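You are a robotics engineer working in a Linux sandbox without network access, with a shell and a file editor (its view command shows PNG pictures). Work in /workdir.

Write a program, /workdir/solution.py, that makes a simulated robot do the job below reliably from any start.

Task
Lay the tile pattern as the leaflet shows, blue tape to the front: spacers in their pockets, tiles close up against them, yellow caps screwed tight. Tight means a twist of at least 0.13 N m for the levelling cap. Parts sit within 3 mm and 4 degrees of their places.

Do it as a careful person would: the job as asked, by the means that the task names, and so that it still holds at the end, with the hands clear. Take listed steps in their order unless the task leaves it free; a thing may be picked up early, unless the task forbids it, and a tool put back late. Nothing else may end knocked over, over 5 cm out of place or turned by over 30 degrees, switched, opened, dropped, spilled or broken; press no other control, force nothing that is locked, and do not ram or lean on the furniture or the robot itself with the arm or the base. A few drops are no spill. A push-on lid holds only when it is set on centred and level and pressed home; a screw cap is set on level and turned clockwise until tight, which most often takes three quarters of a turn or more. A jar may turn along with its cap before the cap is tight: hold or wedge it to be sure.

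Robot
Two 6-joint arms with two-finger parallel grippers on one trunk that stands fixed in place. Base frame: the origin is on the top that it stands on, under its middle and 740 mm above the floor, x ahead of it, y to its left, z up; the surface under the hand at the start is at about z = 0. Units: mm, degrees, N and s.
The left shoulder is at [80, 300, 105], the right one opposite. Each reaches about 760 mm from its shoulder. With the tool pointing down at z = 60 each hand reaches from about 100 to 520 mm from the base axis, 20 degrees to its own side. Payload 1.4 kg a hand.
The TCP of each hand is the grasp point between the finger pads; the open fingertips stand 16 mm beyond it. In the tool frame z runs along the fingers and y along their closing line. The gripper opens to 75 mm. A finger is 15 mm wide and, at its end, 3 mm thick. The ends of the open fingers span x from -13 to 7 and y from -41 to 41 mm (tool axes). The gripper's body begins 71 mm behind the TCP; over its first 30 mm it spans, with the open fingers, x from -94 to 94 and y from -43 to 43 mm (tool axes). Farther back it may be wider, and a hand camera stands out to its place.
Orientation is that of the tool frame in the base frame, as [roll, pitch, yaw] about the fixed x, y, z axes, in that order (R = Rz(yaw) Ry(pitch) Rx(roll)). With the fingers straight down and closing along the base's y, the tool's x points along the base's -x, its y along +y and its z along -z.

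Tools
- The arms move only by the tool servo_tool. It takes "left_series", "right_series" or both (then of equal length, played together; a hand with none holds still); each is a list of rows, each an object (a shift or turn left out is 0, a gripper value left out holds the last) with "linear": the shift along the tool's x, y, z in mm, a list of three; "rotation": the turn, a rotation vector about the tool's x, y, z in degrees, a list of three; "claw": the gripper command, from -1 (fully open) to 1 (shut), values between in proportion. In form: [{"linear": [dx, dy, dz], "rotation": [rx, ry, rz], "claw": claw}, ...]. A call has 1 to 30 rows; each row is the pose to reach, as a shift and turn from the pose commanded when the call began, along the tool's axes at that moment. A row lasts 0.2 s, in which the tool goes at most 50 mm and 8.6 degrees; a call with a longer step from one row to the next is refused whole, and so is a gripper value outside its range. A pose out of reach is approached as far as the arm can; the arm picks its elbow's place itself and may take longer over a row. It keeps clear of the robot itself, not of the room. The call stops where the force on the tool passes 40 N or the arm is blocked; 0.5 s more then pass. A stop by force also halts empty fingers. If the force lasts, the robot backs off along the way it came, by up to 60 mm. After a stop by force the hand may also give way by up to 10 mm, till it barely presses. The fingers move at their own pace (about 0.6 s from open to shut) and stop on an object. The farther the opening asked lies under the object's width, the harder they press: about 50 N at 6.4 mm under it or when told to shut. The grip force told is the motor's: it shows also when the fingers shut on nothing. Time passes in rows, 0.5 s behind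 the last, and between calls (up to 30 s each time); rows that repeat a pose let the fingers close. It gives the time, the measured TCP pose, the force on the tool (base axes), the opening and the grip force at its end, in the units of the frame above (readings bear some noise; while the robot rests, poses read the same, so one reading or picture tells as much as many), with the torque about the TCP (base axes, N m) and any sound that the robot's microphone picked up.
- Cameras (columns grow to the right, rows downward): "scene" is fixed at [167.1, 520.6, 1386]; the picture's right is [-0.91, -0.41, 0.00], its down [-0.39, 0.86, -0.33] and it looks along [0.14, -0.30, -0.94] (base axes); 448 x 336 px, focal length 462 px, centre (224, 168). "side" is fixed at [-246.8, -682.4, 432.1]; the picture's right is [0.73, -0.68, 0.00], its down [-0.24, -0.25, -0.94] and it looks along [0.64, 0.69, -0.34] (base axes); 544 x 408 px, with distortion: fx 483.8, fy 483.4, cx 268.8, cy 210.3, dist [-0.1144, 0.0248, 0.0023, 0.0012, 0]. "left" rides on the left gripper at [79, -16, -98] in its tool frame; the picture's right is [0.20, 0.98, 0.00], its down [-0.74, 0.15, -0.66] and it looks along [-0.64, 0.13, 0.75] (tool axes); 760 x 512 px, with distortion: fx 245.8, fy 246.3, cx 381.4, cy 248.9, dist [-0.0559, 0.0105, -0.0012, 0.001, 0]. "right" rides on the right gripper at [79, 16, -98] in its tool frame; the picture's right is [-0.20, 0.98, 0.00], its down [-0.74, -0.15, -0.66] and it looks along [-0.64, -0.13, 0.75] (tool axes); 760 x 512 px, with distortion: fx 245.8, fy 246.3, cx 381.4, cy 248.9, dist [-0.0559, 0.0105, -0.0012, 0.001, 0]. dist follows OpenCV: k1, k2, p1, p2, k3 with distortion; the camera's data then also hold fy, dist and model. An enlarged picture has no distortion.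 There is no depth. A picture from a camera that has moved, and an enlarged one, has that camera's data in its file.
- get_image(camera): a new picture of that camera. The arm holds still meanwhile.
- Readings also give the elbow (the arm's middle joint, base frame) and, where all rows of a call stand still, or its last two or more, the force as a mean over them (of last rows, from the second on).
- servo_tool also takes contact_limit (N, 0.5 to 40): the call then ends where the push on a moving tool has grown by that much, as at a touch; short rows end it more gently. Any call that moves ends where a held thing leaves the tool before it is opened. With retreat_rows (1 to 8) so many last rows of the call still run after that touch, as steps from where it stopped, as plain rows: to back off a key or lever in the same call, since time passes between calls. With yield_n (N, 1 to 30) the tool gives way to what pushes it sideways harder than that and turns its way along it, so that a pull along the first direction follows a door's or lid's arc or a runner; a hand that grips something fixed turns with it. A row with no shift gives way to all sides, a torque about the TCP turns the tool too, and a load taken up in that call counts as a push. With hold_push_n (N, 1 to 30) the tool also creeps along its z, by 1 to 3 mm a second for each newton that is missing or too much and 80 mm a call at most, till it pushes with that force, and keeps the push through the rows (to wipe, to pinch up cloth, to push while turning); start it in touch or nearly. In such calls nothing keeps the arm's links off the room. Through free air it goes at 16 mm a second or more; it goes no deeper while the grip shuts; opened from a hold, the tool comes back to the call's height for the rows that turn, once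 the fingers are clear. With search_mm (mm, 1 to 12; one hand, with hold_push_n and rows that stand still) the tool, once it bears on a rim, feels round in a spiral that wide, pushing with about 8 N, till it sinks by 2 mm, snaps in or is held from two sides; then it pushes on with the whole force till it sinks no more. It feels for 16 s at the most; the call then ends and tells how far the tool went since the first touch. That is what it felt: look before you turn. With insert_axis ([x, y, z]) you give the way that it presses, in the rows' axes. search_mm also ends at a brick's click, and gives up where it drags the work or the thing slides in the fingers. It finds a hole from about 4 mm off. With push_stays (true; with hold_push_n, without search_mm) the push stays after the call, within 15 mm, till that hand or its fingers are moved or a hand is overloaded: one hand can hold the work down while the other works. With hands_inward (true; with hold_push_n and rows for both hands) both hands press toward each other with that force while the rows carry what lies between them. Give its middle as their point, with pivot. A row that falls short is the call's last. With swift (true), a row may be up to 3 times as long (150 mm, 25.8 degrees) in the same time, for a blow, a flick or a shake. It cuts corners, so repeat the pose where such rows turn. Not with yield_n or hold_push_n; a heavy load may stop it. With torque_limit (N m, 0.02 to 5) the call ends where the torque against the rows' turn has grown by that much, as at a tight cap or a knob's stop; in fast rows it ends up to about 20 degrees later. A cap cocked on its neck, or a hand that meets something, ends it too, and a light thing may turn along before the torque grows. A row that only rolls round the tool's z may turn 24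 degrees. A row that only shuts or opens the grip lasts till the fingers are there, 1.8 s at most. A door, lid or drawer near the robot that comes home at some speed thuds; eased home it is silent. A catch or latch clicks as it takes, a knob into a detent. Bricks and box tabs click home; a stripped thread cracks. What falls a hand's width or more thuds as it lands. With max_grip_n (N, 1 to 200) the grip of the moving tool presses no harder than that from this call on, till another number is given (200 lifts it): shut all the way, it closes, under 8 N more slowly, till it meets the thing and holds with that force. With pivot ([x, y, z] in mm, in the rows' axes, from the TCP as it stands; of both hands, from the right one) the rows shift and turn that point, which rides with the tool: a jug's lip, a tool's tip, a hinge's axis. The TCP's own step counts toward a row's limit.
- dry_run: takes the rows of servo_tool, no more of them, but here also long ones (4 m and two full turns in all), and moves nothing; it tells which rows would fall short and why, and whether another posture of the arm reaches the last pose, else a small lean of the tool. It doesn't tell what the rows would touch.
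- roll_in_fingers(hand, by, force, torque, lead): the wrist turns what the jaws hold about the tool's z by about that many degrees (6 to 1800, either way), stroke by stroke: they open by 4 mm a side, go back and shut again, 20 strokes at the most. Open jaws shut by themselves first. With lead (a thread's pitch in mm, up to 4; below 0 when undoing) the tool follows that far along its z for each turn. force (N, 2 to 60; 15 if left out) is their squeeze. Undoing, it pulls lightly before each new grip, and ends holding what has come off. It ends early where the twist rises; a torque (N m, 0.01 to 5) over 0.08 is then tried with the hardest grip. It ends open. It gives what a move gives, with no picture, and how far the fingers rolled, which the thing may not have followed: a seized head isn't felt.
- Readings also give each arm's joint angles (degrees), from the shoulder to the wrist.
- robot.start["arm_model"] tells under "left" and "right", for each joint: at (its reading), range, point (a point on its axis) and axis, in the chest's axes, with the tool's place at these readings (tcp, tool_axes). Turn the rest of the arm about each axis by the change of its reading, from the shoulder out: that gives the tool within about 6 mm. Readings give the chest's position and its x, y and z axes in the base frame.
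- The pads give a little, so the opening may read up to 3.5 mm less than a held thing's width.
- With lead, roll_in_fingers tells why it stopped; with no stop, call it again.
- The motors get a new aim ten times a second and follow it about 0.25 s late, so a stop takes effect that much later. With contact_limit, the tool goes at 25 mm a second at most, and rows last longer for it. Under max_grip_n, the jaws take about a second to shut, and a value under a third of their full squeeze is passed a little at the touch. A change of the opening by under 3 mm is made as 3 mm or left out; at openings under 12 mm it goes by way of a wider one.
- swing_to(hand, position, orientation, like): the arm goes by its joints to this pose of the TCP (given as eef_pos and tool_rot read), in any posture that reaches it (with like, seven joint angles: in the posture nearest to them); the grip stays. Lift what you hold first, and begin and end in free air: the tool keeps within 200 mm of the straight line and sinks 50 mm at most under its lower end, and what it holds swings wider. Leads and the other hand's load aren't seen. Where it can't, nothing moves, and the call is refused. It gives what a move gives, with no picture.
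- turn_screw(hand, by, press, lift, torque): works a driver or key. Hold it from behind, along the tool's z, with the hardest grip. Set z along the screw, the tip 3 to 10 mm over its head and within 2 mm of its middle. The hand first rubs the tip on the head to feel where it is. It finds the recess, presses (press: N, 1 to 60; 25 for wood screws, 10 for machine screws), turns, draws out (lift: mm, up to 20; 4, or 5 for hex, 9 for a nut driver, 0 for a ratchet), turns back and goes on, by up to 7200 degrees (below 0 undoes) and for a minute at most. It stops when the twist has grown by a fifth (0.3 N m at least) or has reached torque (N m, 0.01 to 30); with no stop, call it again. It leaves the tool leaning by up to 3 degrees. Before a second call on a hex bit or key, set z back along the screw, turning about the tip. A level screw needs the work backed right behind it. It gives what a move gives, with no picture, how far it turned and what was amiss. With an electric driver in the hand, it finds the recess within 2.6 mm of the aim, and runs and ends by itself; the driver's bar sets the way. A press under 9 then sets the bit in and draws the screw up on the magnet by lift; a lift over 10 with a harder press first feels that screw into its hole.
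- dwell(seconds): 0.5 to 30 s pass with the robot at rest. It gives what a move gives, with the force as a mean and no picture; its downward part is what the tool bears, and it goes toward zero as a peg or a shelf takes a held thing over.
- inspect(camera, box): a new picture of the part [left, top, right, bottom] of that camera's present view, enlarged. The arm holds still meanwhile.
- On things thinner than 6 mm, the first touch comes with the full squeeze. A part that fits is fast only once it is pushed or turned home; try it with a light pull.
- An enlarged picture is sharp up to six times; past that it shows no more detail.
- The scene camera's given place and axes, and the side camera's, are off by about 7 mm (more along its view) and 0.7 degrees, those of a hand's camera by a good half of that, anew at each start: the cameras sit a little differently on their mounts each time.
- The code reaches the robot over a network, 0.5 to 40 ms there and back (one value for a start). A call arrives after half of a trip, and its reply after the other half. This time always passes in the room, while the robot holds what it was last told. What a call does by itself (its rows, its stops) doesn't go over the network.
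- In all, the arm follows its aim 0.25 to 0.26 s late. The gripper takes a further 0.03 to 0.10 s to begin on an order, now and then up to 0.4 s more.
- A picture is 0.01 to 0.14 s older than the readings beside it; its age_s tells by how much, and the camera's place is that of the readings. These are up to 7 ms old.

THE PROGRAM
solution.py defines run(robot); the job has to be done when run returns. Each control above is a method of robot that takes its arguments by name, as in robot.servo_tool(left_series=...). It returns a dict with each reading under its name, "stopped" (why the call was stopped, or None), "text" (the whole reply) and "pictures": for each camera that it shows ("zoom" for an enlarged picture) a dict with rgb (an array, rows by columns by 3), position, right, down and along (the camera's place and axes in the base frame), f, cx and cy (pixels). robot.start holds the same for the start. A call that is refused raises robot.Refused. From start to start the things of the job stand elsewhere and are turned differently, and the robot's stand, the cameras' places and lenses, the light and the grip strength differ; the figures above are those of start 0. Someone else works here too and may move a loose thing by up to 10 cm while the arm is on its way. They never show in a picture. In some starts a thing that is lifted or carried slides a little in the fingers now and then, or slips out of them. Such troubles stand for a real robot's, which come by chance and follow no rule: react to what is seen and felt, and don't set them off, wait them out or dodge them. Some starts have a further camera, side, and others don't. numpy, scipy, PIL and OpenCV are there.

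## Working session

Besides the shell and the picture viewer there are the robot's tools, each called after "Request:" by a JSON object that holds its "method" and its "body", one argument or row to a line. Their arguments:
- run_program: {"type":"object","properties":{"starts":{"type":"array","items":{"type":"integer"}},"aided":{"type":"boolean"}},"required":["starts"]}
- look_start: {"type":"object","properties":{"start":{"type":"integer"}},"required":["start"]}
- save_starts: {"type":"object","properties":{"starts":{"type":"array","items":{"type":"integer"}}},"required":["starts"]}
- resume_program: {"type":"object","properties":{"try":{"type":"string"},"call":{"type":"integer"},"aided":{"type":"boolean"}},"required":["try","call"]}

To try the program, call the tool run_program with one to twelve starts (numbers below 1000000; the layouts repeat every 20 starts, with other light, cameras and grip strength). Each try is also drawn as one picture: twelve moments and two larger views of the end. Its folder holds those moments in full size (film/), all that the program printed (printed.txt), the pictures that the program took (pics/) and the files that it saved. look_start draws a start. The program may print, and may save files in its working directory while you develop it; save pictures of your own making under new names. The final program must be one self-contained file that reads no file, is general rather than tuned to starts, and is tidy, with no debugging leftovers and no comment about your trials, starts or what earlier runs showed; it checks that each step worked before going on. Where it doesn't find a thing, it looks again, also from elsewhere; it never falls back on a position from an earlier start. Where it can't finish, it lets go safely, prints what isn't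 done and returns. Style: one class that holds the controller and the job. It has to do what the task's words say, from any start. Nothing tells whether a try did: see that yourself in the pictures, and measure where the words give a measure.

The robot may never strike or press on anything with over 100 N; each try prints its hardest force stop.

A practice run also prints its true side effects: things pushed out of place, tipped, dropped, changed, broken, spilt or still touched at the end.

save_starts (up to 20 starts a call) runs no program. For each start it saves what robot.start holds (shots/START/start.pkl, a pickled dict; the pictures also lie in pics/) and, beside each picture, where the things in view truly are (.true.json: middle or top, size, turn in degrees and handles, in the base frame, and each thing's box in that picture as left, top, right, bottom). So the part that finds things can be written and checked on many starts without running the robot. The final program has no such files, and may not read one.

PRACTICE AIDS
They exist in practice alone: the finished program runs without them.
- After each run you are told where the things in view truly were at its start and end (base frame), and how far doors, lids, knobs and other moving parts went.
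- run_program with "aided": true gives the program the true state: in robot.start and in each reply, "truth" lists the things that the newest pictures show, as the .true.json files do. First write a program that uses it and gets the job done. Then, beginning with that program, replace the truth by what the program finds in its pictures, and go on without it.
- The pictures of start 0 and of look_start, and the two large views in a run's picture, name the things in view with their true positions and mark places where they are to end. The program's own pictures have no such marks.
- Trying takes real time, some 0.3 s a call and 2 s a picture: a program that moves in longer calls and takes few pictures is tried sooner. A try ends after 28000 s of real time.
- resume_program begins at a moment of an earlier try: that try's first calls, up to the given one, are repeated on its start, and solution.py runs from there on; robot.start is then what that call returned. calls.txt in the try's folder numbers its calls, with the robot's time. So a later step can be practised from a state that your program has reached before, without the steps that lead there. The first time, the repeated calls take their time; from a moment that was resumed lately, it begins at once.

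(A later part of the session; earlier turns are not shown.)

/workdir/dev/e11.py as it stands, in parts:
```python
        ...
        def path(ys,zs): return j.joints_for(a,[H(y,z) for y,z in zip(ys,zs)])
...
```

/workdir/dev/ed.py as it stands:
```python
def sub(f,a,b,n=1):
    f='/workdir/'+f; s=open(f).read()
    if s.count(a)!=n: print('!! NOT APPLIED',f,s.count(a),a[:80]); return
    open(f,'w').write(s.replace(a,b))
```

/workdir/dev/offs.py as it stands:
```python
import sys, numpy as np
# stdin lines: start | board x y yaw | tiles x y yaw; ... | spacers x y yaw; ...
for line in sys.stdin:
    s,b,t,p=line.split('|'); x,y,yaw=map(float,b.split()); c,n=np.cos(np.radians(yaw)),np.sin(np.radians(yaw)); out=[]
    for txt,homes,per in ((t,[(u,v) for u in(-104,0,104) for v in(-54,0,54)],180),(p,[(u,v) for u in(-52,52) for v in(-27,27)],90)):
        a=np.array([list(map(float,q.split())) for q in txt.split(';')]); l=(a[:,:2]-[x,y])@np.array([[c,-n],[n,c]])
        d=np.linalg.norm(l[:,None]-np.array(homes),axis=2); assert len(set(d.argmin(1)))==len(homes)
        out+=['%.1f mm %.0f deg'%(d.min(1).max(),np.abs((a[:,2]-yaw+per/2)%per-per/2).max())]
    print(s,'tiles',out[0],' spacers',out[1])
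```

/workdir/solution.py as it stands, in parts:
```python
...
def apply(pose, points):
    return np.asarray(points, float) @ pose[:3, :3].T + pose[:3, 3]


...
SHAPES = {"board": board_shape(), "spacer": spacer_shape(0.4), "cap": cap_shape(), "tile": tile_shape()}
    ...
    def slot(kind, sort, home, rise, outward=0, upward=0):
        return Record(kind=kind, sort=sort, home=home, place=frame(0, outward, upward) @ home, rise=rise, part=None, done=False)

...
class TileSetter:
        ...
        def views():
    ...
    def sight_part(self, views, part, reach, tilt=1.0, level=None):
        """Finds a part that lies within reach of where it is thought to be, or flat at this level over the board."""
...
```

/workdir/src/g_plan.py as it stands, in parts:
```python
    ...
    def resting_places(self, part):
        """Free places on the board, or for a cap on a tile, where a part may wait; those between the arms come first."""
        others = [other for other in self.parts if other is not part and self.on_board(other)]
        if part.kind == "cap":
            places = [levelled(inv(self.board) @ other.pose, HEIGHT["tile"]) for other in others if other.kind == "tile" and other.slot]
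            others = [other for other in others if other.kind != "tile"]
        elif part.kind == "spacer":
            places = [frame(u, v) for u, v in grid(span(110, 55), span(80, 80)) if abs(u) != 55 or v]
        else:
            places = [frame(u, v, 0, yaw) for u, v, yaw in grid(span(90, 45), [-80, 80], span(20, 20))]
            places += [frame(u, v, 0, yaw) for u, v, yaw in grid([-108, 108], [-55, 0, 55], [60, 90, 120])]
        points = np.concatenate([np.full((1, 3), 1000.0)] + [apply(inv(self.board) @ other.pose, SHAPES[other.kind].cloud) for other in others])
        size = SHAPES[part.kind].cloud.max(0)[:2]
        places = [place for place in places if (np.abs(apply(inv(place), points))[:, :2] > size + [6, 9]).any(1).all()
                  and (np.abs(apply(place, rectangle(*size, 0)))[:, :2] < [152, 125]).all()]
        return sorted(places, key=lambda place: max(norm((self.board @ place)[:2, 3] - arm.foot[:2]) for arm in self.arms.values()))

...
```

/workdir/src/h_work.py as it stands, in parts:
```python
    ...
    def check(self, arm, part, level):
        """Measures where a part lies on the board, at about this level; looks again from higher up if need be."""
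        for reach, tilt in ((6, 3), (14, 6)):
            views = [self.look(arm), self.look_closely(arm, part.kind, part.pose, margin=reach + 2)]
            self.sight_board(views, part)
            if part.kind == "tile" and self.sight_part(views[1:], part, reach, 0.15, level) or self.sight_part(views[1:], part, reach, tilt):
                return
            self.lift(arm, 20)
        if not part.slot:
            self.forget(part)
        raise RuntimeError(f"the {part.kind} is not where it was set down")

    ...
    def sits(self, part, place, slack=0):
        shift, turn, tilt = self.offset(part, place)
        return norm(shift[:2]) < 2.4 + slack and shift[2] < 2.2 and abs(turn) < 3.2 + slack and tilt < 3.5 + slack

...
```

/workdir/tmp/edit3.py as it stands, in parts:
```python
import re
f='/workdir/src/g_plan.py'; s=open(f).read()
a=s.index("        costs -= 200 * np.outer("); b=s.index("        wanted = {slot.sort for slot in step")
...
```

```bash
cd /workdir; cat src/[a-z]_*.py > solution.py; python3 -m py_compile solution.py; python3 -m pyflakes solution.py 2>/dev/null; awk 'length>140{print FILENAME": "FNR": "length}' solution.py; awk '{if(length>m)m=length}END{print m, NR}' solution.py; sed -n '/# Pushing and screwing home/,/def turn_cap/p' src/h_work.py;  sed -n '/def finish/,$p' src/h_work.py
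```

```text
solution.py: 1276: 144
solution.py: 1440: 141
144 1736
    # Pushing and screwing home

    def gap_of(self, slot):
        """How far a tile of an outer row lies out from its home, and how much that grows with each mm along it."""
        shift, turn, _ = self.offset(slot.part, slot.home)
        return np.sign(slot.home[1, 3]) * np.array([shift[1], np.radians(turn)])

    def lies_close(self, slot, slack=0):
        gap, slope = self.gap_of(slot)
        at_spacers = gap - 45 * slope * np.sign(slot.home[0, 3] or -slope)
        return at_spacers < 0.7 + slack and gap < 1.1 + slack and abs(np.degrees(slope)) < 2 + slack

    def push_line(self, slot, along, lag):
        """Where the fingertips start, touch, end and draw back to in a push at this point along a tile's outer edge."""
        (gap, slope), side = self.gap_of(slot), np.sign(slot.home[1, 3])
        x, out = self.offset(slot.part, slot.home)[0][0] + along + np.clip(along, -5, 5), gap + slope * along
        return [self.board @ slot.home @ frame(x, side * (28.6 + y), 1) for y in (out + 5, out + 0.5, -lag, 4 - lag)]

    def push(self, slot, along, lag):
        """Pushes a tile of an outer row with the shut fingers, near this point along its edge, aiming lag beyond its home."""
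        part = slot.part
        for along in (along, along / 3, 0):
            start, _, end, _ = self.push_line(slot, along, lag)
            arm, grip = self.handiest(part, grips_on("tile"), 0, (start, 8), (end, 0))
            if arm:
                break
        else:
            raise RuntimeError("the tile can't be pushed")
        above = frame(z=26) @ start @ grip
        if arm is not self.active or norm(untwist(inv(above) @ self.hand(arm)) / [1, 1, 1, 0.3, 0.3, 0.3]) > 90:
            self.travel(arm, above, opening=0)
            self.check(arm, part, 0)
        start, touch, end, back = (pose @ grip for pose in self.push_line(slot, along, lag))
        self.move(arm, frame(z=26) @ start, opening=0)
        self.aim(arm, start, 1.6)
        self.move(arm, touch, end, end, step=2.5)
        self.move(arm, back, frame(z=26) @ start)
        part.pose = self.board @ slot.home @ frame(*self.offset(part, slot.home)[0][:2] / [1, 3])
        self.check(arm, part, 0)

    def push_home(self, slot):
        """Pushes a tile of an outer row till it lies against its spacers; if it jams, at the end that lags."""
        lag, last_gap = 1.8 if slot.home[0, 3] else 3.5, np.inf
        for _ in range(6):
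            if self.lies_close(slot):
                return
            gap, slope = self.gap_of(slot)
            jammed = gap > last_gap - 0.5 and abs(np.degrees(slope)) > 1
            self.push(slot, PUSH_SPAN * np.sign(slope) if jammed else np.clip(1040 * slope / max(gap, 0.5), -PUSH_SPAN, PUSH_SPAN), lag)
            lag, last_gap = min(lag + 0.8, 4), gap

    def turn_cap(self, stroke, axis, turns, **options):
    def finish(self, slot):
        """Pushes or screws a part home, and sees that it sits there."""
        if slot.kind == "cap":
            self.fasten(slot)
        elif slot.kind == "tile" and slot.home[1, 3]:
            self.push_home(slot)
        if not self.sits(slot.part, slot.home):
            raise RuntimeError(f"the {slot.kind} is not home")
        shift, turn, _ = self.offset(slot.part, slot.home)
        slot.part.pose = self.board @ slot.home @ frame(*shift[:2] / 2, 0, turn / 2)
        slot.done = True

    def review(self, slot, slack):
        """Measures a laid tile anew and pushes it back if it has been nudged; tells whether it had been."""
        part, (u, v), slot.done = slot.part, slot.home[:2, 3], False
        arm, grip = self.handiest(part, grips_on("tile", TILE_SHIFTS), GRIP["tile"].loose, (frame(z=13) @ part.pose, 0))
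        if not arm:
            raise RuntimeError("the tile can't be looked at")
        self.travel(arm, frame(z=30) @ part.pose @ grip, opening=GRIP["tile"].loose)
        self.check(arm, part, 0)
        swing = self.offset(part, slot.home)[0][1]
        if v and not self.lies_close(slot, slack):
            self.finish(slot)
        elif u and not v and abs(swing) > 1.8 + slack:
            beside = next(other for other in self.slots("tile") if other.home[0, 3] == u and other.home[1, 3] * swing > 0)
            self.push(beside, PUSH_SPAN * np.sign(u), 4.5)
        else:
            slot.done = self.sits(part, slot.home, 0.4)
            return False
        return True

    def review_tiles(self, slots):
        """Work on one part may nudge the tiles near it; looks these over till none needs another push."""
        for slack in (0.3, 0.6, 0.9):
            pushed = False
            for slot in sorted(slots, key=lambda slot: slot.home[0, 3]):
                try:
                    pushed |= self.persist(self.review, slot, slack)
                except RuntimeError as reason:
                    print("A tile may not be home:", reason)
            if not pushed:
                return

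    def put_back(self, arm):
        """Sets the held part down where it was taken."""
        part, taken = arm.held, arm.taken_at
        self.travel(arm, frame(z=14) @ taken.hand)
        self.move(arm, taken.hand, taken.hand, step=5)
        self.let_go(arm)
        part.pose = taken.pose

    def recover(self):
        """Frees both hands after a setback."""
        for arm in self.arms.values():
            part = arm.held
            if part and self.holds(arm, part):
                self.put_back(arm)
            elif part:
                part.pose, part.in_hand, arm.held = self.hand(arm) @ part.in_hand, None, None
                self.forget(part, dropped=True)
            elif arm is self.active and 3 < self.opening(arm) < 70:
                self.set_fingers(arm, min(self.opening(arm) + 10, FULL_OPENING))

    def persist(self, action, *arguments):
        """Does an action; after a setback, frees the hands and takes it up again."""
        for attempt in range(8):
            try:
                if attempt:
                    self.recover()
                return action(*arguments)
            except (RuntimeError, self.robot.Refused) as setback:
                reason = setback
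                print("Setback:", reason)
        raise RuntimeError(reason)

    def advance(self, step):
        """Does the next thing that one of the leaflet's steps needs."""
        unfinished = [slot for slot in step if slot.part and not slot.done]
        if unfinished:
            return self.finish(unfinished[0])
        self.take_stock(step)
        for part in filter(has_fallen, self.parts):
            route = self.righting(part)
            if route.cost < np.inf:
                return self.stand_up(part, route)
        return self.bring(*self.next_move(step))

    def do_step(self, step):
        for _ in range(6 * len(step)):
            self.persist(self.advance, step)
            if all(slot.done for slot in step):
                return
        raise RuntimeError(f"the {step[0].kind}s don't get to their places")

    def prepare(self):
        """Finds the board, calibrates both arms on it, and then finds the parts."""
        for arm in self.arms.values():
            self.park(arm)
        if self.board is None:
            self.find_board()
        for arm in self.arms.values():
            if not is_calibrated(arm):
                self.calibrate_arm(arm)
        for side in (-1, 1):
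            for x, y in ((130, 260), (130, 410), (30, 410), (-70, 410), (-70, 260), (30, 260)):
                self.survey(self.board[:2, 3] + [x, side * y])

    def withdraw(self):
        self.recover()
        for arm in sorted(self.arms.values(), key=lambda arm: arm is not self.active):
            self.park(arm)

    def work(self):
        """Does the job, and tells what is left undone."""
        try:
            self.persist(self.prepare)
            *laying, capping = self.steps
            for step in laying:
                self.do_step(step)
            self.review_tiles(self.slots("tile"))
            self.do_step(capping)
        except Exception as reason:
            print("Gave up:", reason)
        try:
            self.persist(self.withdraw)
        except RuntimeError as reason:
            print("The hands may not be clear:", reason)
        left = [f"{slot.sort} at {slot.home[:2, 3]}" for step in self.steps for slot in step if not slot.done]
        print("Not done: " + ", ".join(left) if left else "All parts are home and the caps are tight.")
```

```bash
cd /workdir; export OMP_NUM_THREADS=1 OPENBLAS_NUM_THREADS=1; sed -n '1276p;1440p' solution.py
python3 - <<'P'
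import sys; sys.path.insert(0,'dev')
import ed
H='src/h_work.py'
ed.sub(H,'''        return at_spacers < 0.7 + slack and gap < 1.1 + slack and abs(np.degrees(slope)) < 2 + slack
''','''        return max(at_spacers - 0.7, gap - 1.1, abs(np.degrees(slope)) - 2) < slack and self.sits(slot.part, slot.home)
''')
ed.sub(H,'''        if not self.sits(slot.part, slot.home):
            raise RuntimeError(f"the {slot.kind} is not home")''','''        if not self.sits(slot.part, slot.home, 0.4):
            raise RuntimeError(f"the {slot.kind} is not home")''')
ed.sub(H,'''        part, (u, v), slot.done = slot.part, slot.home[:2, 3], False
''','''        part, (u, v) = slot.part, slot.home[:2, 3]
        slot.done = False
''')
ed.sub(H,'''            if part.kind == "tile" and self.sight_part(views[1:], part, reach, 0.15, level) or self.sight_part(views[1:], part, reach, tilt):
''','''            lies_flat = part.kind == "tile" and self.sight_part(views[1:], part, reach, 0.15, level)
            if lies_flat or self.sight_part(views[1:], part, reach, tilt):
''')
ed.sub('src/g_plan.py','''        points = np.concatenate([np.full((1, 3), 1000.0)] + [apply(inv(self.board) @ other.pose, SHAPES[other.kind].cloud) for other in others])
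''','''        clouds = [apply(inv(self.board) @ other.pose, SHAPES[other.kind].cloud) for other in others]
        points = np.concatenate([np.empty((0, 3)), *clouds])
''')
P
python3 dev/mock.py 035_start602 61 'for step in j.steps[:4]: j.do_step(step)
j.review_tiles(j.slots("tile")); j.do_step(j.steps[4]); print([int(s.done) for st in j.steps for s in st]); j.parts=[p for p in j.parts if p.kind=="spacer"][:1]; print(len(j.resting_places(j.parts[0])))' | tail; cat src/[a-z]_*.py > solution.py; python3 -m py_compile solution.py;  awk 'length>140{print FILENAME": "FNR": "length}' solution.py
```

```text
        points = np.concatenate([np.full((1, 3), 1000.0)] + [apply(inv(self.board) @ other.pose, SHAPES[other.kind].cloud) for other in others])
            if part.kind == "tile" and self.sight_part(views[1:], part, reach, 0.15, level) or self.sight_part(views[1:], part, reach, tilt):
[1, 1, 1, 1, 1, 1, 1, 1, 1, 1, 1, 1, 1, 1, 1, 1, 1]
13
end t 919 calls 719 cpu 29
```

```bash
cd /workdir; cp solution.py tmp/solution_042.py; rm -rf tmp/src_042; cp -r src tmp/src_042
```

```text
(no output)
```

Request:
{"method": "run_program", "body": {
  "starts": [805,816,819,800,801,802,803,804,806,807,808,809]
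}}

```text
start 805: the program ran to its end; ended at 1505 s after 831 calls; force stops 0; side effects: none; picture: runs/042_start805/film.png
truly, at the start (base frame, mm): backer board middle [370.0, 40.0, 23.0], turned -90.0 degrees; glazed tile middle [370.0, 425.0, 23.0], turned -90.0 degrees; glazed tile middle [265.0, 295.0, 23.0], turned -90.0 degrees; glazed tile middle [370.0, -215.0, 23.0], turned -90.0 degrees; glazed tile middle [475.0, 295.0, 23.0], turned -90.0 degrees; glazed tile middle [475.0, -215.0, 23.0], turned -90.0 degrees; glazed tile middle [265.0, 425.0, 23.0], turned -90.0 degrees; glazed tile middle [265.0, -215.0, 23.0], turned -90.0 degrees; glazed tile middle [370.0, 295.0, 23.0], turned -90.0 degrees; glazed tile middle [475.0, 425.0, 23.0], turned -90.0 degrees; levelling spacer middle [250.0, -310.0, 32.0], turned -90.0 degrees; levelling spacer middle [330.0, -310.0, 32.0], turned -90.0 degrees; levelling spacer middle [410.0, -310.0, 32.0], turned -90.0 degrees; levelling spacer middle [490.0, -310.0, 32.0], turned -90.0 degrees; levelling cap middle [235.0, -391.0, 24.0], turned -148.0 degrees; levelling cap middle [330.0, -372.0, 24.0], turned -90.0 degrees
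truly, at the end (base frame, mm): backer board middle [370.0, 40.0, 23.0], turned -90.0 degrees; glazed tile middle [370.0, -64.0, 29.0], turned 91.0 degrees; glazed tile middle [425.0, 144.0, 29.0], turned 90.0 degrees; glazed tile middle [316.0, -64.0, 29.0], turned 91.0 degrees; glazed tile middle [370.0, 144.0, 29.0], turned 91.0 degrees; glazed tile middle [424.0, -65.0, 29.0], turned 90.0 degrees; glazed tile middle [425.0, 40.0, 29.0], turned 91.0 degrees; glazed tile middle [316.0, 40.0, 29.0], turned 90.0 degrees; glazed tile middle [316.0, 144.0, 29.0], turned 90.0 degrees; glazed tile middle [370.0, 39.0, 29.0], turned 90.0 degrees; levelling spacer middle [397.0, -12.0, 41.0], turned -1.0 degrees; levelling spacer middle [343.0, -12.0, 41.0], turned 178.0 degrees; levelling spacer middle [343.0, 92.0, 41.0], turned 178.0 degrees; levelling spacer middle [398.0, 92.0, 41.0], turned -90.0 degrees; levelling cap middle [397.0, -12.0, 46.0], turned 143.0 degrees; levelling cap middle [343.0, -12.0, 46.0], turned -173.0 degrees
Setback: the cap is not where it was
All parts are home and the caps are tight.

start 816: the program ran to its end; ended at 1402 s after 796 calls; force stops 0; side effects: none; picture: runs/042_start816/film.png
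truly, at the start (base frame, mm): backer board middle [340.0, 33.0, 23.0], turned 96.0 degrees; glazed tile middle [370.0, 425.0, 23.0], turned -90.0 degrees; glazed tile middle [265.0, 295.0, 23.0], turned -90.0 degrees; glazed tile middle [370.0, -215.0, 23.0], turned -90.0 degrees; glazed tile middle [475.0, 295.0, 23.0], turned -90.0 degrees; glazed tile middle [475.0, -215.0, 23.0], turned -90.0 degrees; glazed tile middle [265.0, 425.0, 23.0], turned -90.0 degrees; glazed tile middle [265.0, -215.0, 23.0], turned -90.0 degrees; glazed tile middle [370.0, 295.0, 23.0], turned -90.0 degrees; glazed tile middle [475.0, 425.0, 23.0], turned -90.0 degrees; levelling spacer middle [250.0, -310.0, 32.0], turned -90.0 degrees; levelling spacer middle [330.0, -310.0, 32.0], turned -90.0 degrees; levelling spacer middle [410.0, -310.0, 32.0], turned -90.0 degrees; levelling spacer middle [510.0, -319.0, 32.0], turned -96.0 degrees; levelling cap middle [250.0, -372.0, 24.0], turned -90.0 degrees; levelling cap middle [330.0, -372.0, 24.0], turned -90.0 degrees
truly, at the end (base frame, mm): backer board middle [340.0, 33.0, 23.0], turned 96.0 degrees; glazed tile middle [286.0, 27.0, 29.0], turned -84.0 degrees; glazed tile middle [394.0, 38.0, 29.0], turned -84.0 degrees; glazed tile middle [340.0, 32.0, 29.0], turned -83.0 degrees; glazed tile middle [297.0, -77.0, 29.0], turned -84.0 degrees; glazed tile middle [274.0, 131.0, 29.0], turned -84.0 degrees; glazed tile middle [405.0, -65.0, 29.0], turned 97.0 degrees; glazed tile middle [351.0, -71.0, 29.0], turned -84.0 degrees; glazed tile middle [330.0, 137.0, 29.0], turned -84.0 degrees; glazed tile middle [383.0, 142.0, 29.0], turned -83.0 degrees; levelling spacer middle [308.0, 81.0, 41.0], turned 5.0 degrees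; levelling spacer middle [319.0, -22.0, 41.0], turned 5.0 degrees; levelling spacer middle [373.0, -16.0, 41.0], turned 5.0 degrees; levelling spacer middle [361.0, 88.0, 41.0], turned 4.0 degrees; levelling cap middle [308.0, 81.0, 46.0], turned 16.0 degrees; levelling cap middle [361.0, 88.0, 46.0], turned 7.0 degrees
All parts are home and the caps are tight.

start 819: the program ran to its end; ended at 1521 s after 834 calls; force stops 0; side effects: none; picture: runs/042_start819/film.png
truly, at the start (base frame, mm): backer board middle [320.0, 40.0, 23.0], turned -90.0 degrees; glazed tile middle [320.0, 425.0, 23.0], turned -90.0 degrees; glazed tile middle [215.0, 295.0, 23.0], turned -90.0 degrees; glazed tile middle [320.0, -215.0, 23.0], turned -90.0 degrees; glazed tile middle [425.0, 295.0, 23.0], turned -90.0 degrees; glazed tile middle [425.0, -215.0, 23.0], turned -90.0 degrees; glazed tile middle [215.0, 425.0, 23.0], turned -90.0 degrees; glazed tile middle [215.0, -215.0, 23.0], turned -90.0 degrees; glazed tile middle [320.0, 295.0, 23.0], turned -90.0 degrees; glazed tile middle [425.0, 425.0, 23.0], turned -90.0 degrees; levelling spacer middle [200.0, -310.0, 32.0], turned -90.0 degrees; levelling spacer middle [280.0, -310.0, 32.0], turned -90.0 degrees; levelling spacer middle [360.0, -310.0, 32.0], turned -90.0 degrees; levelling spacer middle [440.0, -310.0, 32.0], turned -90.0 degrees; levelling cap middle [200.0, -372.0, 24.0], turned -90.0 degrees; levelling cap middle [261.0, -377.0, 24.0], turned 5.0 degrees
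truly, at the end (base frame, mm): backer board middle [320.0, 40.0, 23.0], turned -90.0 degrees; glazed tile middle [321.0, -64.0, 29.0], turned 91.0 degrees; glazed tile middle [375.0, 144.0, 29.0], turned 90.0 degrees; glazed tile middle [266.0, -64.0, 29.0], turned 90.0 degrees; glazed tile middle [320.0, 144.0, 29.0], turned 90.0 degrees; glazed tile middle [374.0, -65.0, 29.0], turned 90.0 degrees; glazed tile middle [375.0, 39.0, 29.0], turned 90.0 degrees; glazed tile middle [266.0, 40.0, 29.0], turned 90.0 degrees; glazed tile middle [267.0, 144.0, 29.0], turned 90.0 degrees; glazed tile middle [320.0, 40.0, 29.0], turned 91.0 degrees; levelling spacer middle [347.0, -12.0, 41.0], turned 178.0 degrees; levelling spacer middle [293.0, -12.0, 41.0], turned 178.0 degrees; levelling spacer middle [293.0, 92.0, 41.0], turned 178.0 degrees; levelling spacer middle [347.0, 92.0, 41.0], turned -2.0 degrees; levelling cap middle [347.0, -12.0, 46.0], turned -35.0 degrees; levelling cap middle [293.0, -12.0, 46.0], turned -79.0 degrees
Setback: stopped in row 13 (left hand): the held thing left the tool; the commanded pose is now the measured one
All parts are home and the caps are tight.

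start 800: the program ran to its end; ended at 1497 s after 833 calls; force stops 0; side effects: none; picture: runs/042_start800/film.png
truly, at the start (base frame, mm): backer board middle [370.0, 40.0, 23.0], turned -90.0 degrees; glazed tile middle [370.0, 425.0, 23.0], turned -90.0 degrees; glazed tile middle [265.0, 295.0, 23.0], turned -90.0 degrees; glazed tile middle [370.0, -215.0, 23.0], turned -90.0 degrees; glazed tile middle [475.0, 295.0, 23.0], turned -90.0 degrees; glazed tile middle [475.0, -215.0, 23.0], turned -90.0 degrees; glazed tile middle [265.0, 425.0, 23.0], turned -90.0 degrees; glazed tile middle [265.0, -215.0, 23.0], turned -90.0 degrees; glazed tile middle [370.0, 295.0, 23.0], turned -90.0 degrees; glazed tile middle [475.0, 425.0, 23.0], turned -90.0 degrees; levelling spacer middle [250.0, -310.0, 32.0], turned -90.0 degrees; levelling spacer middle [330.0, -310.0, 32.0], turned -90.0 degrees; levelling spacer middle [410.0, -310.0, 32.0], turned -90.0 degrees; levelling spacer middle [490.0, -310.0, 32.0], turned -90.0 degrees; levelling cap middle [250.0, -372.0, 24.0], turned -90.0 degrees; levelling cap middle [328.0, -390.0, 24.0], turned -78.0 degrees
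truly, at the end (base frame, mm): backer board middle [370.0, 40.0, 23.0], turned -90.0 degrees; glazed tile middle [425.0, 39.0, 29.0], turned 91.0 degrees; glazed tile middle [425.0, 144.0, 29.0], turned 90.0 degrees; glazed tile middle [316.0, -64.0, 29.0], turned 90.0 degrees; glazed tile middle [370.0, 144.0, 29.0], turned 90.0 degrees; glazed tile middle [424.0, -64.0, 29.0], turned 90.0 degrees; glazed tile middle [370.0, -64.0, 29.0], turned 91.0 degrees; glazed tile middle [316.0, 40.0, 29.0], turned 90.0 degrees; glazed tile middle [317.0, 144.0, 29.0], turned 90.0 degrees; glazed tile middle [370.0, 40.0, 29.0], turned 90.0 degrees; levelling spacer middle [397.0, -12.0, 41.0], turned -1.0 degrees; levelling spacer middle [343.0, -12.0, 41.0], turned 179.0 degrees; levelling spacer middle [343.0, 92.0, 41.0], turned 178.0 degrees; levelling spacer middle [397.0, 92.0, 41.0], turned -92.0 degrees; levelling cap middle [397.0, -12.0, 46.0], turned -176.0 degrees; levelling cap middle [397.0, 92.0, 46.0], turned -163.0 degrees
All parts are home and the caps are tight.

start 801: the program ran to its end; ended at 1457 s after 814 calls; force stops 0; side effects: none; picture: runs/042_start801/film.png
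truly, at the start (base frame, mm): backer board middle [344.0, -53.0, 23.0], turned 85.0 degrees; glazed tile middle [370.0, 325.0, 23.0], turned -90.0 degrees; glazed tile middle [265.0, 195.0, 23.0], turned -90.0 degrees; glazed tile middle [370.0, -315.0, 23.0], turned -90.0 degrees; glazed tile middle [475.0, 195.0, 23.0], turned -90.0 degrees; glazed tile middle [475.0, -315.0, 23.0], turned -90.0 degrees; glazed tile middle [265.0, 325.0, 23.0], turned -90.0 degrees; glazed tile middle [265.0, -315.0, 23.0], turned -90.0 degrees; glazed tile middle [370.0, 195.0, 23.0], turned -90.0 degrees; glazed tile middle [475.0, 325.0, 23.0], turned -90.0 degrees; levelling spacer middle [236.0, -401.0, 32.0], turned -32.0 degrees; levelling spacer middle [330.0, -410.0, 32.0], turned -90.0 degrees; levelling spacer middle [392.0, -397.0, 32.0], turned -136.0 degrees; levelling spacer middle [490.0, -410.0, 32.0], turned -90.0 degrees; levelling cap middle [250.0, -472.0, 24.0], turned -90.0 degrees; levelling cap middle [330.0, -472.0, 24.0], turned -90.0 degrees
truly, at the end (base frame, mm): backer board middle [344.0, -53.0, 23.0], turned 85.0 degrees; glazed tile middle [290.0, -49.0, 29.0], turned -94.0 degrees; glazed tile middle [398.0, -58.0, 29.0], turned -94.0 degrees; glazed tile middle [299.0, 55.0, 29.0], turned -95.0 degrees; glazed tile middle [282.0, -152.0, 29.0], turned -95.0 degrees; glazed tile middle [344.0, -54.0, 29.0], turned -94.0 degrees; glazed tile middle [390.0, -162.0, 29.0], turned -94.0 degrees; glazed tile middle [336.0, -157.0, 29.0], turned -95.0 degrees; glazed tile middle [353.0, 51.0, 29.0], turned -95.0 degrees; glazed tile middle [407.0, 46.0, 29.0], turned -94.0 degrees; levelling spacer middle [321.0, 1.0, 41.0], turned 84.0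 degrees; levelling spacer middle [375.0, -3.0, 41.0], turned -7.0 degrees; levelling spacer middle [367.0, -107.0, 41.0], turned -95.0 degrees; levelling spacer middle [313.0, -103.0, 41.0], turned -6.0 degrees; levelling cap middle [321.0, 1.0, 46.0], turned 2.0 degrees; levelling cap middle [375.0, -3.0, 46.0], turned 138.0 degrees
All parts are home and the caps are tight.

start 802: the program ran to its end; ended at 1847 s after 1029 calls; force stops 0; side effects: none; picture: runs/042_start802/film.png
truly, at the start (base frame, mm): backer board middle [370.0, 40.0, 23.0], turned -90.0 degrees; glazed tile middle [370.0, 425.0, 23.0], turned -90.0 degrees; glazed tile middle [265.0, 295.0, 23.0], turned -90.0 degrees; glazed tile middle [370.0, -215.0, 23.0], turned -90.0 degrees; glazed tile middle [475.0, 295.0, 23.0], turned -90.0 degrees; glazed tile middle [475.0, -215.0, 23.0], turned -90.0 degrees; glazed tile middle [265.0, 425.0, 23.0], turned -90.0 degrees; glazed tile middle [265.0, -215.0, 23.0], turned -90.0 degrees; glazed tile middle [370.0, 295.0, 23.0], turned -90.0 degrees; glazed tile middle [475.0, 425.0, 23.0], turned -90.0 degrees; levelling spacer middle [250.0, -310.0, 32.0], turned -90.0 degrees; levelling spacer middle [330.0, -310.0, 32.0], turned -90.0 degrees; levelling spacer middle [393.0, -293.0, 32.0], turned -109.0 degrees; levelling spacer middle [490.0, -310.0, 32.0], turned -90.0 degrees; levelling cap middle [250.0, -372.0, 24.0], turned -90.0 degrees; levelling cap middle [330.0, -372.0, 24.0], turned -90.0 degrees
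truly, at the end (base frame, mm): backer board middle [370.0, 40.0, 23.0], turned -90.0 degrees; glazed tile middle [370.0, -64.0, 29.0], turned 91.0 degrees; glazed tile middle [425.0, 144.0, 29.0], turned 90.0 degrees; glazed tile middle [316.0, -64.0, 29.0], turned 90.0 degrees; glazed tile middle [370.0, 144.0, 29.0], turned 91.0 degrees; glazed tile middle [424.0, -65.0, 29.0], turned 90.0 degrees; glazed tile middle [316.0, 144.0, 29.0], turned 90.0 degrees; glazed tile middle [316.0, 40.0, 29.0], turned 90.0 degrees; glazed tile middle [425.0, 40.0, 29.0], turned 90.0 degrees; glazed tile middle [370.0, 40.0, 29.0], turned 90.0 degrees; levelling spacer middle [397.0, -12.0, 41.0], turned 88.0 degrees; levelling spacer middle [397.0, 92.0, 41.0], turned 179.0 degrees; levelling spacer middle [343.0, -12.0, 41.0], turned 178.0 degrees; levelling spacer middle [343.0, 92.0, 41.0], turned -93.0 degrees; levelling cap middle [397.0, -12.0, 46.0], turned 15.0 degrees; levelling cap middle [343.0, -12.0, 46.0], turned -51.0 degrees
Setback: the hand is held up
Setback: the hand is held up
Setback: the hand is held up
Setback: the hand is held up
Setback: the hand is held up
Setback: the hand is held up
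Setback: the hand is held up
Setback: the hand is held up
All parts are home and the caps are tight.

start 803: the program ran to its end; ended at 1558 s after 853 calls; force stops 0; side effects: none; picture: runs/042_start803/film.png
truly, at the start (base frame, mm): backer board middle [357.0, 119.0, 23.0], turned -89.0 degrees; glazed tile middle [352.0, 504.0, 23.0], turned -89.0 degrees; glazed tile middle [249.0, 373.0, 23.0], turned -89.0 degrees; glazed tile middle [359.0, -136.0, 23.0], turned -89.0 degrees; glazed tile middle [459.0, 375.0, 23.0], turned -89.0 degrees; glazed tile middle [464.0, -135.0, 23.0], turned -89.0 degrees; glazed tile middle [247.0, 503.0, 23.0], turned -89.0 degrees; glazed tile middle [254.0, -137.0, 23.0], turned -89.0 degrees; glazed tile middle [354.0, 374.0, 23.0], turned -89.0 degrees; glazed tile middle [457.0, 505.0, 23.0], turned -89.0 degrees; levelling spacer middle [240.0, -232.0, 32.0], turned -89.0 degrees; levelling spacer middle [330.0, -243.0, 32.0], turned 172.0 degrees; levelling spacer middle [400.0, -230.0, 32.0], turned -89.0 degrees; levelling spacer middle [493.0, -235.0, 32.0], turned -23.0 degrees; levelling cap middle [229.0, -306.0, 24.0], turned 138.0 degrees; levelling cap middle [321.0, -293.0, 24.0], turned -89.0 degrees
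truly, at the end (base frame, mm): backer board middle [357.0, 119.0, 23.0], turned -89.0 degrees; glazed tile middle [358.0, 15.0, 29.0], turned 91.0 degrees; glazed tile middle [409.0, 224.0, 29.0], turned 91.0 degrees; glazed tile middle [303.0, 14.0, 29.0], turned -89.0 degrees; glazed tile middle [355.0, 223.0, 29.0], turned 91.0 degrees; glazed tile middle [412.0, 15.0, 29.0], turned -90.0 degrees; glazed tile middle [411.0, 120.0, 29.0], turned 91.0 degrees; glazed tile middle [302.0, 119.0, 29.0], turned -89.0 degrees; glazed tile middle [301.0, 223.0, 29.0], turned 91.0 degrees; glazed tile middle [356.0, 120.0, 29.0], turned 91.0 degrees; levelling spacer middle [384.0, 67.0, 41.0], turned -91.0 degrees; levelling spacer middle [383.0, 172.0, 41.0], turned 89.0 degrees; levelling spacer middle [330.0, 67.0, 41.0], turned -1.0 degrees; levelling spacer middle [329.0, 171.0, 41.0], turned -90.0 degrees; levelling cap middle [330.0, 67.0, 46.0], turned -126.0 degrees; levelling cap middle [384.0, 67.0, 46.0], turned -170.0 degrees
Setback: the cap is not where it was
All parts are home and the caps are tight.

start 804: the program ran to its end; ended at 1487 s after 793 calls; force stops 0; side effects: none; picture: runs/042_start804/film.png
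truly, at the start (base frame, mm): backer board middle [320.0, 90.0, 23.0], turned -90.0 degrees; glazed tile middle [320.0, 475.0, 23.0], turned -90.0 degrees; glazed tile middle [215.0, 345.0, 23.0], turned -90.0 degrees; glazed tile middle [320.0, -165.0, 23.0], turned -90.0 degrees; glazed tile middle [425.0, 345.0, 23.0], turned -90.0 degrees; glazed tile middle [425.0, -165.0, 23.0], turned -90.0 degrees; glazed tile middle [215.0, 475.0, 23.0], turned -90.0 degrees; glazed tile middle [215.0, -165.0, 23.0], turned -90.0 degrees; glazed tile middle [320.0, 345.0, 23.0], turned -90.0 degrees; glazed tile middle [425.0, 475.0, 23.0], turned -90.0 degrees; levelling spacer middle [216.0, -261.0, 32.0], turned 22.0 degrees; levelling spacer middle [280.0, -260.0, 32.0], turned -90.0 degrees; levelling spacer middle [360.0, -260.0, 32.0], turned -90.0 degrees; levelling spacer middle [456.0, -260.0, 32.0], turned 170.0 degrees; levelling cap middle [200.0, -322.0, 24.0], turned -90.0 degrees; levelling cap middle [280.0, -322.0, 24.0], turned -90.0 degrees
truly, at the end (base frame, mm): backer board middle [320.0, 90.0, 23.0], turned -90.0 degrees; glazed tile middle [321.0, -14.0, 29.0], turned 90.0 degrees; glazed tile middle [375.0, 194.0, 29.0], turned 90.0 degrees; glazed tile middle [266.0, -14.0, 29.0], turned -90.0 degrees; glazed tile middle [320.0, 194.0, 29.0], turned 91.0 degrees; glazed tile middle [374.0, -15.0, 29.0], turned 90.0 degrees; glazed tile middle [375.0, 90.0, 29.0], turned 90.0 degrees; glazed tile middle [266.0, 90.0, 29.0], turned -90.0 degrees; glazed tile middle [266.0, 194.0, 29.0], turned 90.0 degrees; glazed tile middle [320.0, 89.0, 29.0], turned 91.0 degrees; levelling spacer middle [348.0, 38.0, 41.0], turned -90.0 degrees; levelling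 spacer middle [348.0, 142.0, 41.0], turned -91.0 degrees; levelling spacer middle [293.0, 38.0, 41.0], turned 179.0 degrees; levelling spacer middle [293.0, 142.0, 41.0], turned 88.0 degrees; levelling cap middle [293.0, 38.0, 46.0], turned -58.0 degrees; levelling cap middle [348.0, 142.0, 46.0], turned -172.0 degrees
All parts are home and the caps are tight.

start 806: the program ran to its end; ended at 1466 s after 827 calls; force stops 0; side effects: none; picture: runs/042_start806/film.png
truly, at the start (base frame, mm): backer board middle [370.0, 40.0, 23.0], turned -90.0 degrees; glazed tile middle [370.0, 425.0, 23.0], turned -90.0 degrees; glazed tile middle [265.0, 295.0, 23.0], turned -90.0 degrees; glazed tile middle [370.0, -215.0, 23.0], turned -90.0 degrees; glazed tile middle [475.0, 295.0, 23.0], turned -90.0 degrees; glazed tile middle [475.0, -215.0, 23.0], turned -90.0 degrees; glazed tile middle [265.0, 425.0, 23.0], turned -90.0 degrees; glazed tile middle [265.0, -215.0, 23.0], turned -90.0 degrees; glazed tile middle [370.0, 295.0, 23.0], turned -90.0 degrees; glazed tile middle [475.0, 425.0, 23.0], turned -90.0 degrees; levelling spacer middle [250.0, -310.0, 32.0], turned -90.0 degrees; levelling spacer middle [331.0, -296.0, 32.0], turned 140.0 degrees; levelling spacer middle [398.0, -297.0, 32.0], turned -126.0 degrees; levelling spacer middle [490.0, -310.0, 32.0], turned -90.0 degrees; levelling cap middle [250.0, -372.0, 24.0], turned -90.0 degrees; levelling cap middle [330.0, -372.0, 24.0], turned -90.0 degrees
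truly, at the end (base frame, mm): backer board middle [370.0, 40.0, 23.0], turned -90.0 degrees; glazed tile middle [370.0, -64.0, 29.0], turned 91.0 degrees; glazed tile middle [425.0, 144.0, 29.0], turned 90.0 degrees; glazed tile middle [316.0, -64.0, 29.0], turned 90.0 degrees; glazed tile middle [371.0, 144.0, 29.0], turned 90.0 degrees; glazed tile middle [424.0, -65.0, 29.0], turned 90.0 degrees; glazed tile middle [317.0, 144.0, 29.0], turned 90.0 degrees; glazed tile middle [316.0, 40.0, 29.0], turned 90.0 degrees; glazed tile middle [425.0, 40.0, 29.0], turned 90.0 degrees; glazed tile middle [370.0, 39.0, 29.0], turned 90.0 degrees; levelling spacer middle [343.0, -12.0, 41.0], turned 179.0 degrees; levelling spacer middle [397.0, -12.0, 41.0], turned 89.0 degrees; levelling spacer middle [397.0, 92.0, 41.0], turned 179.0 degrees; levelling spacer middle [343.0, 92.0, 41.0], turned 178.0 degrees; levelling cap middle [397.0, -12.0, 46.0], turned -50.0 degrees; levelling cap middle [343.0, -12.0, 46.0], turned -173.0 degrees
All parts are home and the caps are tight.

start 807: the program ran to its end; ended at 1907 s after 1002 calls; force stops 0; side effects: none; picture: runs/042_start807/film.png
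truly, at the start (base frame, mm): backer board middle [370.0, 40.0, 23.0], turned -90.0 degrees; glazed tile middle [370.0, 425.0, 23.0], turned -90.0 degrees; glazed tile middle [265.0, 295.0, 23.0], turned -90.0 degrees; glazed tile middle [370.0, -215.0, 23.0], turned -90.0 degrees; glazed tile middle [475.0, 295.0, 23.0], turned -90.0 degrees; glazed tile middle [475.0, -215.0, 23.0], turned -90.0 degrees; glazed tile middle [265.0, 425.0, 23.0], turned -90.0 degrees; glazed tile middle [265.0, -215.0, 23.0], turned -90.0 degrees; glazed tile middle [370.0, 295.0, 23.0], turned -90.0 degrees; glazed tile middle [475.0, 425.0, 23.0], turned -90.0 degrees; levelling spacer middle [250.0, -310.0, 32.0], turned -90.0 degrees; levelling spacer middle [330.0, -310.0, 32.0], turned -90.0 degrees; levelling spacer middle [410.0, -310.0, 32.0], turned -90.0 degrees; levelling spacer middle [509.0, -315.0, 32.0], turned 74.0 degrees; levelling cap middle [250.0, -372.0, 24.0], turned -90.0 degrees; levelling cap middle [313.0, -371.0, 24.0], turned -135.0 degrees
truly, at the end (base frame, mm): backer board middle [370.0, 40.0, 23.0], turned -90.0 degrees; glazed tile middle [370.0, -64.0, 29.0], turned 91.0 degrees; glazed tile middle [424.0, 144.0, 29.0], turned 91.0 degrees; glazed tile middle [316.0, -64.0, 29.0], turned 90.0 degrees; glazed tile middle [371.0, 144.0, 29.0], turned 90.0 degrees; glazed tile middle [424.0, -65.0, 29.0], turned 90.0 degrees; glazed tile middle [425.0, 40.0, 29.0], turned 90.0 degrees; glazed tile middle [316.0, 40.0, 29.0], turned 90.0 degrees; glazed tile middle [315.0, 144.0, 29.0], turned 90.0 degrees; glazed tile middle [370.0, 39.0, 29.0], turned 90.0 degrees; levelling spacer middle [343.0, -12.0, 41.0], turned 179.0 degrees; levelling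 spacer middle [397.0, -12.0, 41.0], turned 179.0 degrees; levelling spacer middle [397.0, 92.0, 41.0], turned -91.0 degrees; levelling spacer middle [343.0, 92.0, 41.0], turned -2.0 degrees; levelling cap middle [397.0, -12.0, 46.0], turned -162.0 degrees; levelling cap middle [343.0, -12.0, 46.0], turned 139.0 degrees
Setback: the cap is not where it was
All parts are home and the caps are tight.

start 808: the program ran to its end; ended at 1669 s after 897 calls; force stops 0; side effects: none; picture: runs/042_start808/film.png
truly, at the start (base frame, mm): backer board middle [320.0, 90.0, 23.0], turned -90.0 degrees; glazed tile middle [320.0, 475.0, 23.0], turned -90.0 degrees; glazed tile middle [215.0, 345.0, 23.0], turned -90.0 degrees; glazed tile middle [320.0, -165.0, 23.0], turned -90.0 degrees; glazed tile middle [425.0, 345.0, 23.0], turned -90.0 degrees; glazed tile middle [425.0, -165.0, 23.0], turned -90.0 degrees; glazed tile middle [215.0, 475.0, 23.0], turned -90.0 degrees; glazed tile middle [215.0, -165.0, 23.0], turned -90.0 degrees; glazed tile middle [320.0, 345.0, 23.0], turned -90.0 degrees; glazed tile middle [425.0, 475.0, 23.0], turned -90.0 degrees; levelling spacer middle [200.0, -260.0, 32.0], turned -90.0 degrees; levelling spacer middle [280.0, -260.0, 32.0], turned -90.0 degrees; levelling spacer middle [360.0, -260.0, 32.0], turned -90.0 degrees; levelling spacer middle [440.0, -260.0, 32.0], turned -90.0 degrees; levelling cap middle [200.0, -322.0, 24.0], turned -90.0 degrees; levelling cap middle [261.0, -313.0, 24.0], turned 31.0 degrees
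truly, at the end (base frame, mm): backer board middle [320.0, 90.0, 23.0], turned -90.0 degrees; glazed tile middle [320.0, -14.0, 29.0], turned 90.0 degrees; glazed tile middle [375.0, 193.0, 29.0], turned 89.0 degrees; glazed tile middle [266.0, -14.0, 29.0], turned 91.0 degrees; glazed tile middle [321.0, 194.0, 29.0], turned 90.0 degrees; glazed tile middle [374.0, -15.0, 29.0], turned 90.0 degrees; glazed tile middle [375.0, 90.0, 29.0], turned 90.0 degrees; glazed tile middle [266.0, 90.0, 29.0], turned -90.0 degrees; glazed tile middle [266.0, 194.0, 29.0], turned 90.0 degrees; glazed tile middle [321.0, 89.0, 29.0], turned 90.0 degrees; levelling spacer middle [347.0, 37.0, 41.0], turned -1.0 degrees; levelling spacer middle [348.0, 142.0, 41.0], turned -180.0 degrees; levelling spacer middle [293.0, 38.0, 41.0], turned 180.0 degrees; levelling spacer middle [293.0, 142.0, 41.0], turned -2.0 degrees; levelling cap middle [347.0, 37.0, 46.0], turned 30.0 degrees; levelling cap middle [293.0, 38.0, 46.0], turned -53.0 degrees
All parts are home and the caps are tight.

start 809: the program ran to its end; ended at 1479 s after 823 calls; force stops 0; side effects: none; picture: runs/042_start809/film.png
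truly, at the start (base frame, mm): backer board middle [320.0, -60.0, 23.0], turned -90.0 degrees; glazed tile middle [320.0, 325.0, 23.0], turned -90.0 degrees; glazed tile middle [215.0, 195.0, 23.0], turned -90.0 degrees; glazed tile middle [320.0, -315.0, 23.0], turned -90.0 degrees; glazed tile middle [425.0, 195.0, 23.0], turned -90.0 degrees; glazed tile middle [425.0, -315.0, 23.0], turned -90.0 degrees; glazed tile middle [215.0, 325.0, 23.0], turned -90.0 degrees; glazed tile middle [215.0, -315.0, 23.0], turned -90.0 degrees; glazed tile middle [320.0, 195.0, 23.0], turned -90.0 degrees; glazed tile middle [425.0, 325.0, 23.0], turned -90.0 degrees; levelling spacer middle [200.0, -410.0, 32.0], turned -90.0 degrees; levelling spacer middle [280.0, -410.0, 32.0], turned -90.0 degrees; levelling spacer middle [360.0, -410.0, 32.0], turned -90.0 degrees; levelling spacer middle [440.0, -410.0, 32.0], turned -90.0 degrees; levelling cap middle [200.0, -472.0, 24.0], turned -90.0 degrees; levelling cap middle [261.0, -468.0, 24.0], turned 85.0 degrees
truly, at the end (base frame, mm): backer board middle [320.0, -60.0, 23.0], turned -90.0 degrees; glazed tile middle [319.0, -164.0, 29.0], turned 90.0 degrees; glazed tile middle [374.0, 44.0, 29.0], turned -89.0 degrees; glazed tile middle [266.0, -164.0, 29.0], turned 90.0 degrees; glazed tile middle [321.0, 45.0, 29.0], turned 90.0 degrees; glazed tile middle [374.0, -165.0, 29.0], turned 90.0 degrees; glazed tile middle [375.0, -60.0, 29.0], turned 90.0 degrees; glazed tile middle [266.0, -59.0, 29.0], turned 90.0 degrees; glazed tile middle [267.0, 45.0, 29.0], turned 90.0 degrees; glazed tile middle [320.0, -59.0, 29.0], turned 90.0 degrees; levelling spacer middle [347.0, -112.0, 41.0], turned 178.0 degrees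; levelling spacer middle [293.0, -112.0, 41.0], turned 179.0 degrees; levelling spacer middle [293.0, -8.0, 41.0], turned 180.0 degrees; levelling spacer middle [347.0, -8.0, 41.0], turned 178.0 degrees; levelling cap middle [347.0, -112.0, 46.0], turned -177.0 degrees; levelling cap middle [293.0, -112.0, 46.0], turned 3.0 degrees
All parts are home and the caps are tight.
```

```bash
cd /workdir; export OMP_NUM_THREADS=1 OPENBLAS_NUM_THREADS=1
python3 dev/offs.py <<'E'
805|370 40 -90|370 -64 91;425 144 90;316 -64 91;370 144 91;424 -65 90;425 40 91;316 40 90;316 144 90;370 39 90|397 -12 -1;343 -12 178;343 92 178;398 92 -90
816|340 33 96|286 27 -84;394 38 -84;340 32 -83;297 -77 -84;274 131 -84;405 -65 97;351 -71 -84;330 137 -84;383 142 -83|308 81 5;319 -22 5;373 -16 5;361 88 4
819|320 40 -90|321 -64 91;375 144 90;266 -64 90;320 144 90;374 -65 90;375 39 90;266 40 90;267 144 90;320 40 91|347 -12 178;293 -12 178;293 92 178;347 92 -2
800|370 40 -90|425 39 91;425 144 90;316 -64 90;370 144 90;424 -64 90;370 -64 91;316 40 90;317 144 90;370 40 90|397 -12 -1;343 -12 179;343 92 178;397 92 -92
801|344 -53 85|290 -49 -94;398 -58 -94;299 55 -95;282 -152 -95;344 -54 -94;390 -162 -94;336 -157 -95;353 51 -95;407 46 -94|321 1 84;375 -3 -7;367 -107 -95;313 -103 -6
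802|370 40 -90|370 -64 91;425 144 90;316 -64 90;370 144 91;424 -65 90;316 144 90;316 40 90;425 40 90;370 40 90|397 -12 88;397 92 179;343 -12 178;343 92 -93
803|357 119 -89|358 15 91;409 224 91;303 14 -89;355 223 91;412 15 -90;411 120 91;302 119 -89;301 223 91;356 120 91|384 67 -91;383 172 89;330 67 -1;329 171 -90
804|320 90 -90|321 -14 90;375 194 90;266 -14 -90;320 194 91;374 -15 90;375 90 90;266 90 -90;266 194 90;320 89 91|348 38 -90;348 142 -91;293 38 179;293 142 88
806|370 40 -90|370 -64 91;425 144 90;316 -64 90;371 144 90;424 -65 90;317 144 90;316 40 90;425 40 90;370 39 90|343 -12 179;397 -12 89;397 92 179;343 92 178
807|370 40 -90|370 -64 91;424 144 91;316 -64 90;371 144 90;424 -65 90;425 40 90;316 40 90;315 144 90;370 39 90|343 -12 179;397 -12 179;397 92 -91;343 92 -2
808|320 90 -90|320 -14 90;375 193 89;266 -14 91;321 194 90;374 -15 90;375 90 90;266 90 -90;266 194 90;321 89 90|347 37 -1;348 142 -180;293 38 180;293 142 -2
809|320 -60 -90|319 -164 90;374 44 -89;266 -164 90;321 45 90;374 -165 90;375 -60 90;266 -59 90;267 45 90;320 -59 90|347 -112 178;293 -112 179;293 -8 180;347 -8 178
E
cat dev/ends.py; python3 dev/ends.py 042 805:370,40,-90 816:340,33,96 819:320,40,-90 800:370,40,-90 801:344,-53,85 802:370,40,-90 803:357,119,-89 804:320,90,-90 806:370,40,-90 807:370,40,-90 808:320,90,-90 809:320,-60,-90; cat dev/seq.py
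```

```text
805 tiles 1.0 mm 1 deg  spacers 1.0 mm 2 deg
816 tiles 1.4 mm 1 deg  spacers 0.9 mm 2 deg
819 tiles 1.4 mm 1 deg  spacers 0.0 mm 2 deg
800 tiles 1.4 mm 1 deg  spacers 0.0 mm 2 deg
801 tiles 1.4 mm 1 deg  spacers 0.7 mm 2 deg
802 tiles 1.0 mm 1 deg  spacers 0.0 mm 3 deg
803 tiles 1.8 mm 1 deg  spacers 1.0 mm 2 deg
804 tiles 1.0 mm 1 deg  spacers 1.0 mm 2 deg
806 tiles 1.0 mm 1 deg  spacers 0.0 mm 2 deg
807 tiles 1.0 mm 1 deg  spacers 0.0 mm 2 deg
808 tiles 1.4 mm 1 deg  spacers 1.0 mm 2 deg
809 tiles 1.4 mm 1 deg  spacers 0.0 mm 2 deg
import sys, json, glob, numpy as np, cv2
from PIL import Image, ImageDraw
# python3 dev/ends.py RUN start:x,y,yaw ...   -> last film frame, rectified to the board (tape at the bottom)
run=sys.argv[1]; tiles=[]
for a in sys.argv[2:]:
    s,p=a.split(':'); x,y,yaw=map(float,p.split(','))
    d=f'runs/{run}_start{s}'; cam=json.load(open(d+'/pics/000_scene.json'))
    im=np.array(Image.open(sorted(glob.glob(d+'/film/11_*.png'))[0]).convert('RGB'))
    k=400/336; u,v=np.meshgrid(np.linspace(-200,200,400),np.linspace(150,-150,300)); c,sn=np.cos(np.radians(yaw)),np.sin(np.radians(yaw))
    P=np.dstack([x+c*u-sn*v,y+sn*u+c*v,33+0*u])-cam['position']
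    z=P@cam['along']; px=(P@cam['right']/z*cam['f'])*k+320; py=(P@cam['down']/z*cam['f'])*k+200
    o=Image.fromarray(cv2.remap(im,px.astype('f'),py.astype('f'),cv2.INTER_CUBIC)); ImageDraw.Draw(o).text((4,4),s,fill=(0,0,255)); tiles.append(np.array(o))
while len(tiles)%4: tiles.append(0*tiles[0])
Image.fromarray(np.vstack([np.hstack(tiles[i:i+4]) for i in range(0,len(tiles),4)])).save('tmp/a.png')
import sys, json, glob, os, numpy as np
# python3 dev/seq.py RUN [from to] : pictures in order with the point of the z=24 plane that their middle shows
d='runs/'+sys.argv[1]; a,b=(int(sys.argv[2]),int(sys.argv[3])) if len(sys.argv)>2 else (0,9999)
rows=[l.split() for l in open(d+'/calls.txt')]; calls=[r for r in rows if r[3]!='servo_tool']
files=[f for f in sorted(glob.glob(d+'/pics/*.png'),key=lambda f:int(os.path.basename(f).split('_')[0])) if not os.path.basename(f).startswith('000')]
out=[]; last=0
for f,r in zip(files,calls):
    n=int(r[0]); gap=n-last-1; last=n
    if not a<=n<=b: continue
    c=json.load(open(f[:-3]+'json')); name=os.path.basename(f)[:-4]
    if 'zoom' in name:
        from PIL import Image; w,h=Image.open(f).size
        ray=np.array(c['along'])+np.array(c['right'])*(w/2-c['cx'])/c['f']+np.array(c['down'])*(h/2-c['cy'])/c['f']; p=np.array(c['position']); q=p+ray*(24-p[2])/ray[2]
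        out.append('%s%s(%d,%d)'%('.'*gap,name.replace('_zoom','z'),q[0],q[1]))
    else: out.append('%s%s'%('.'*gap,name.replace('_left','L').replace('_right','R')))
print(len(files),len(calls)); print(' '.join(out))
```

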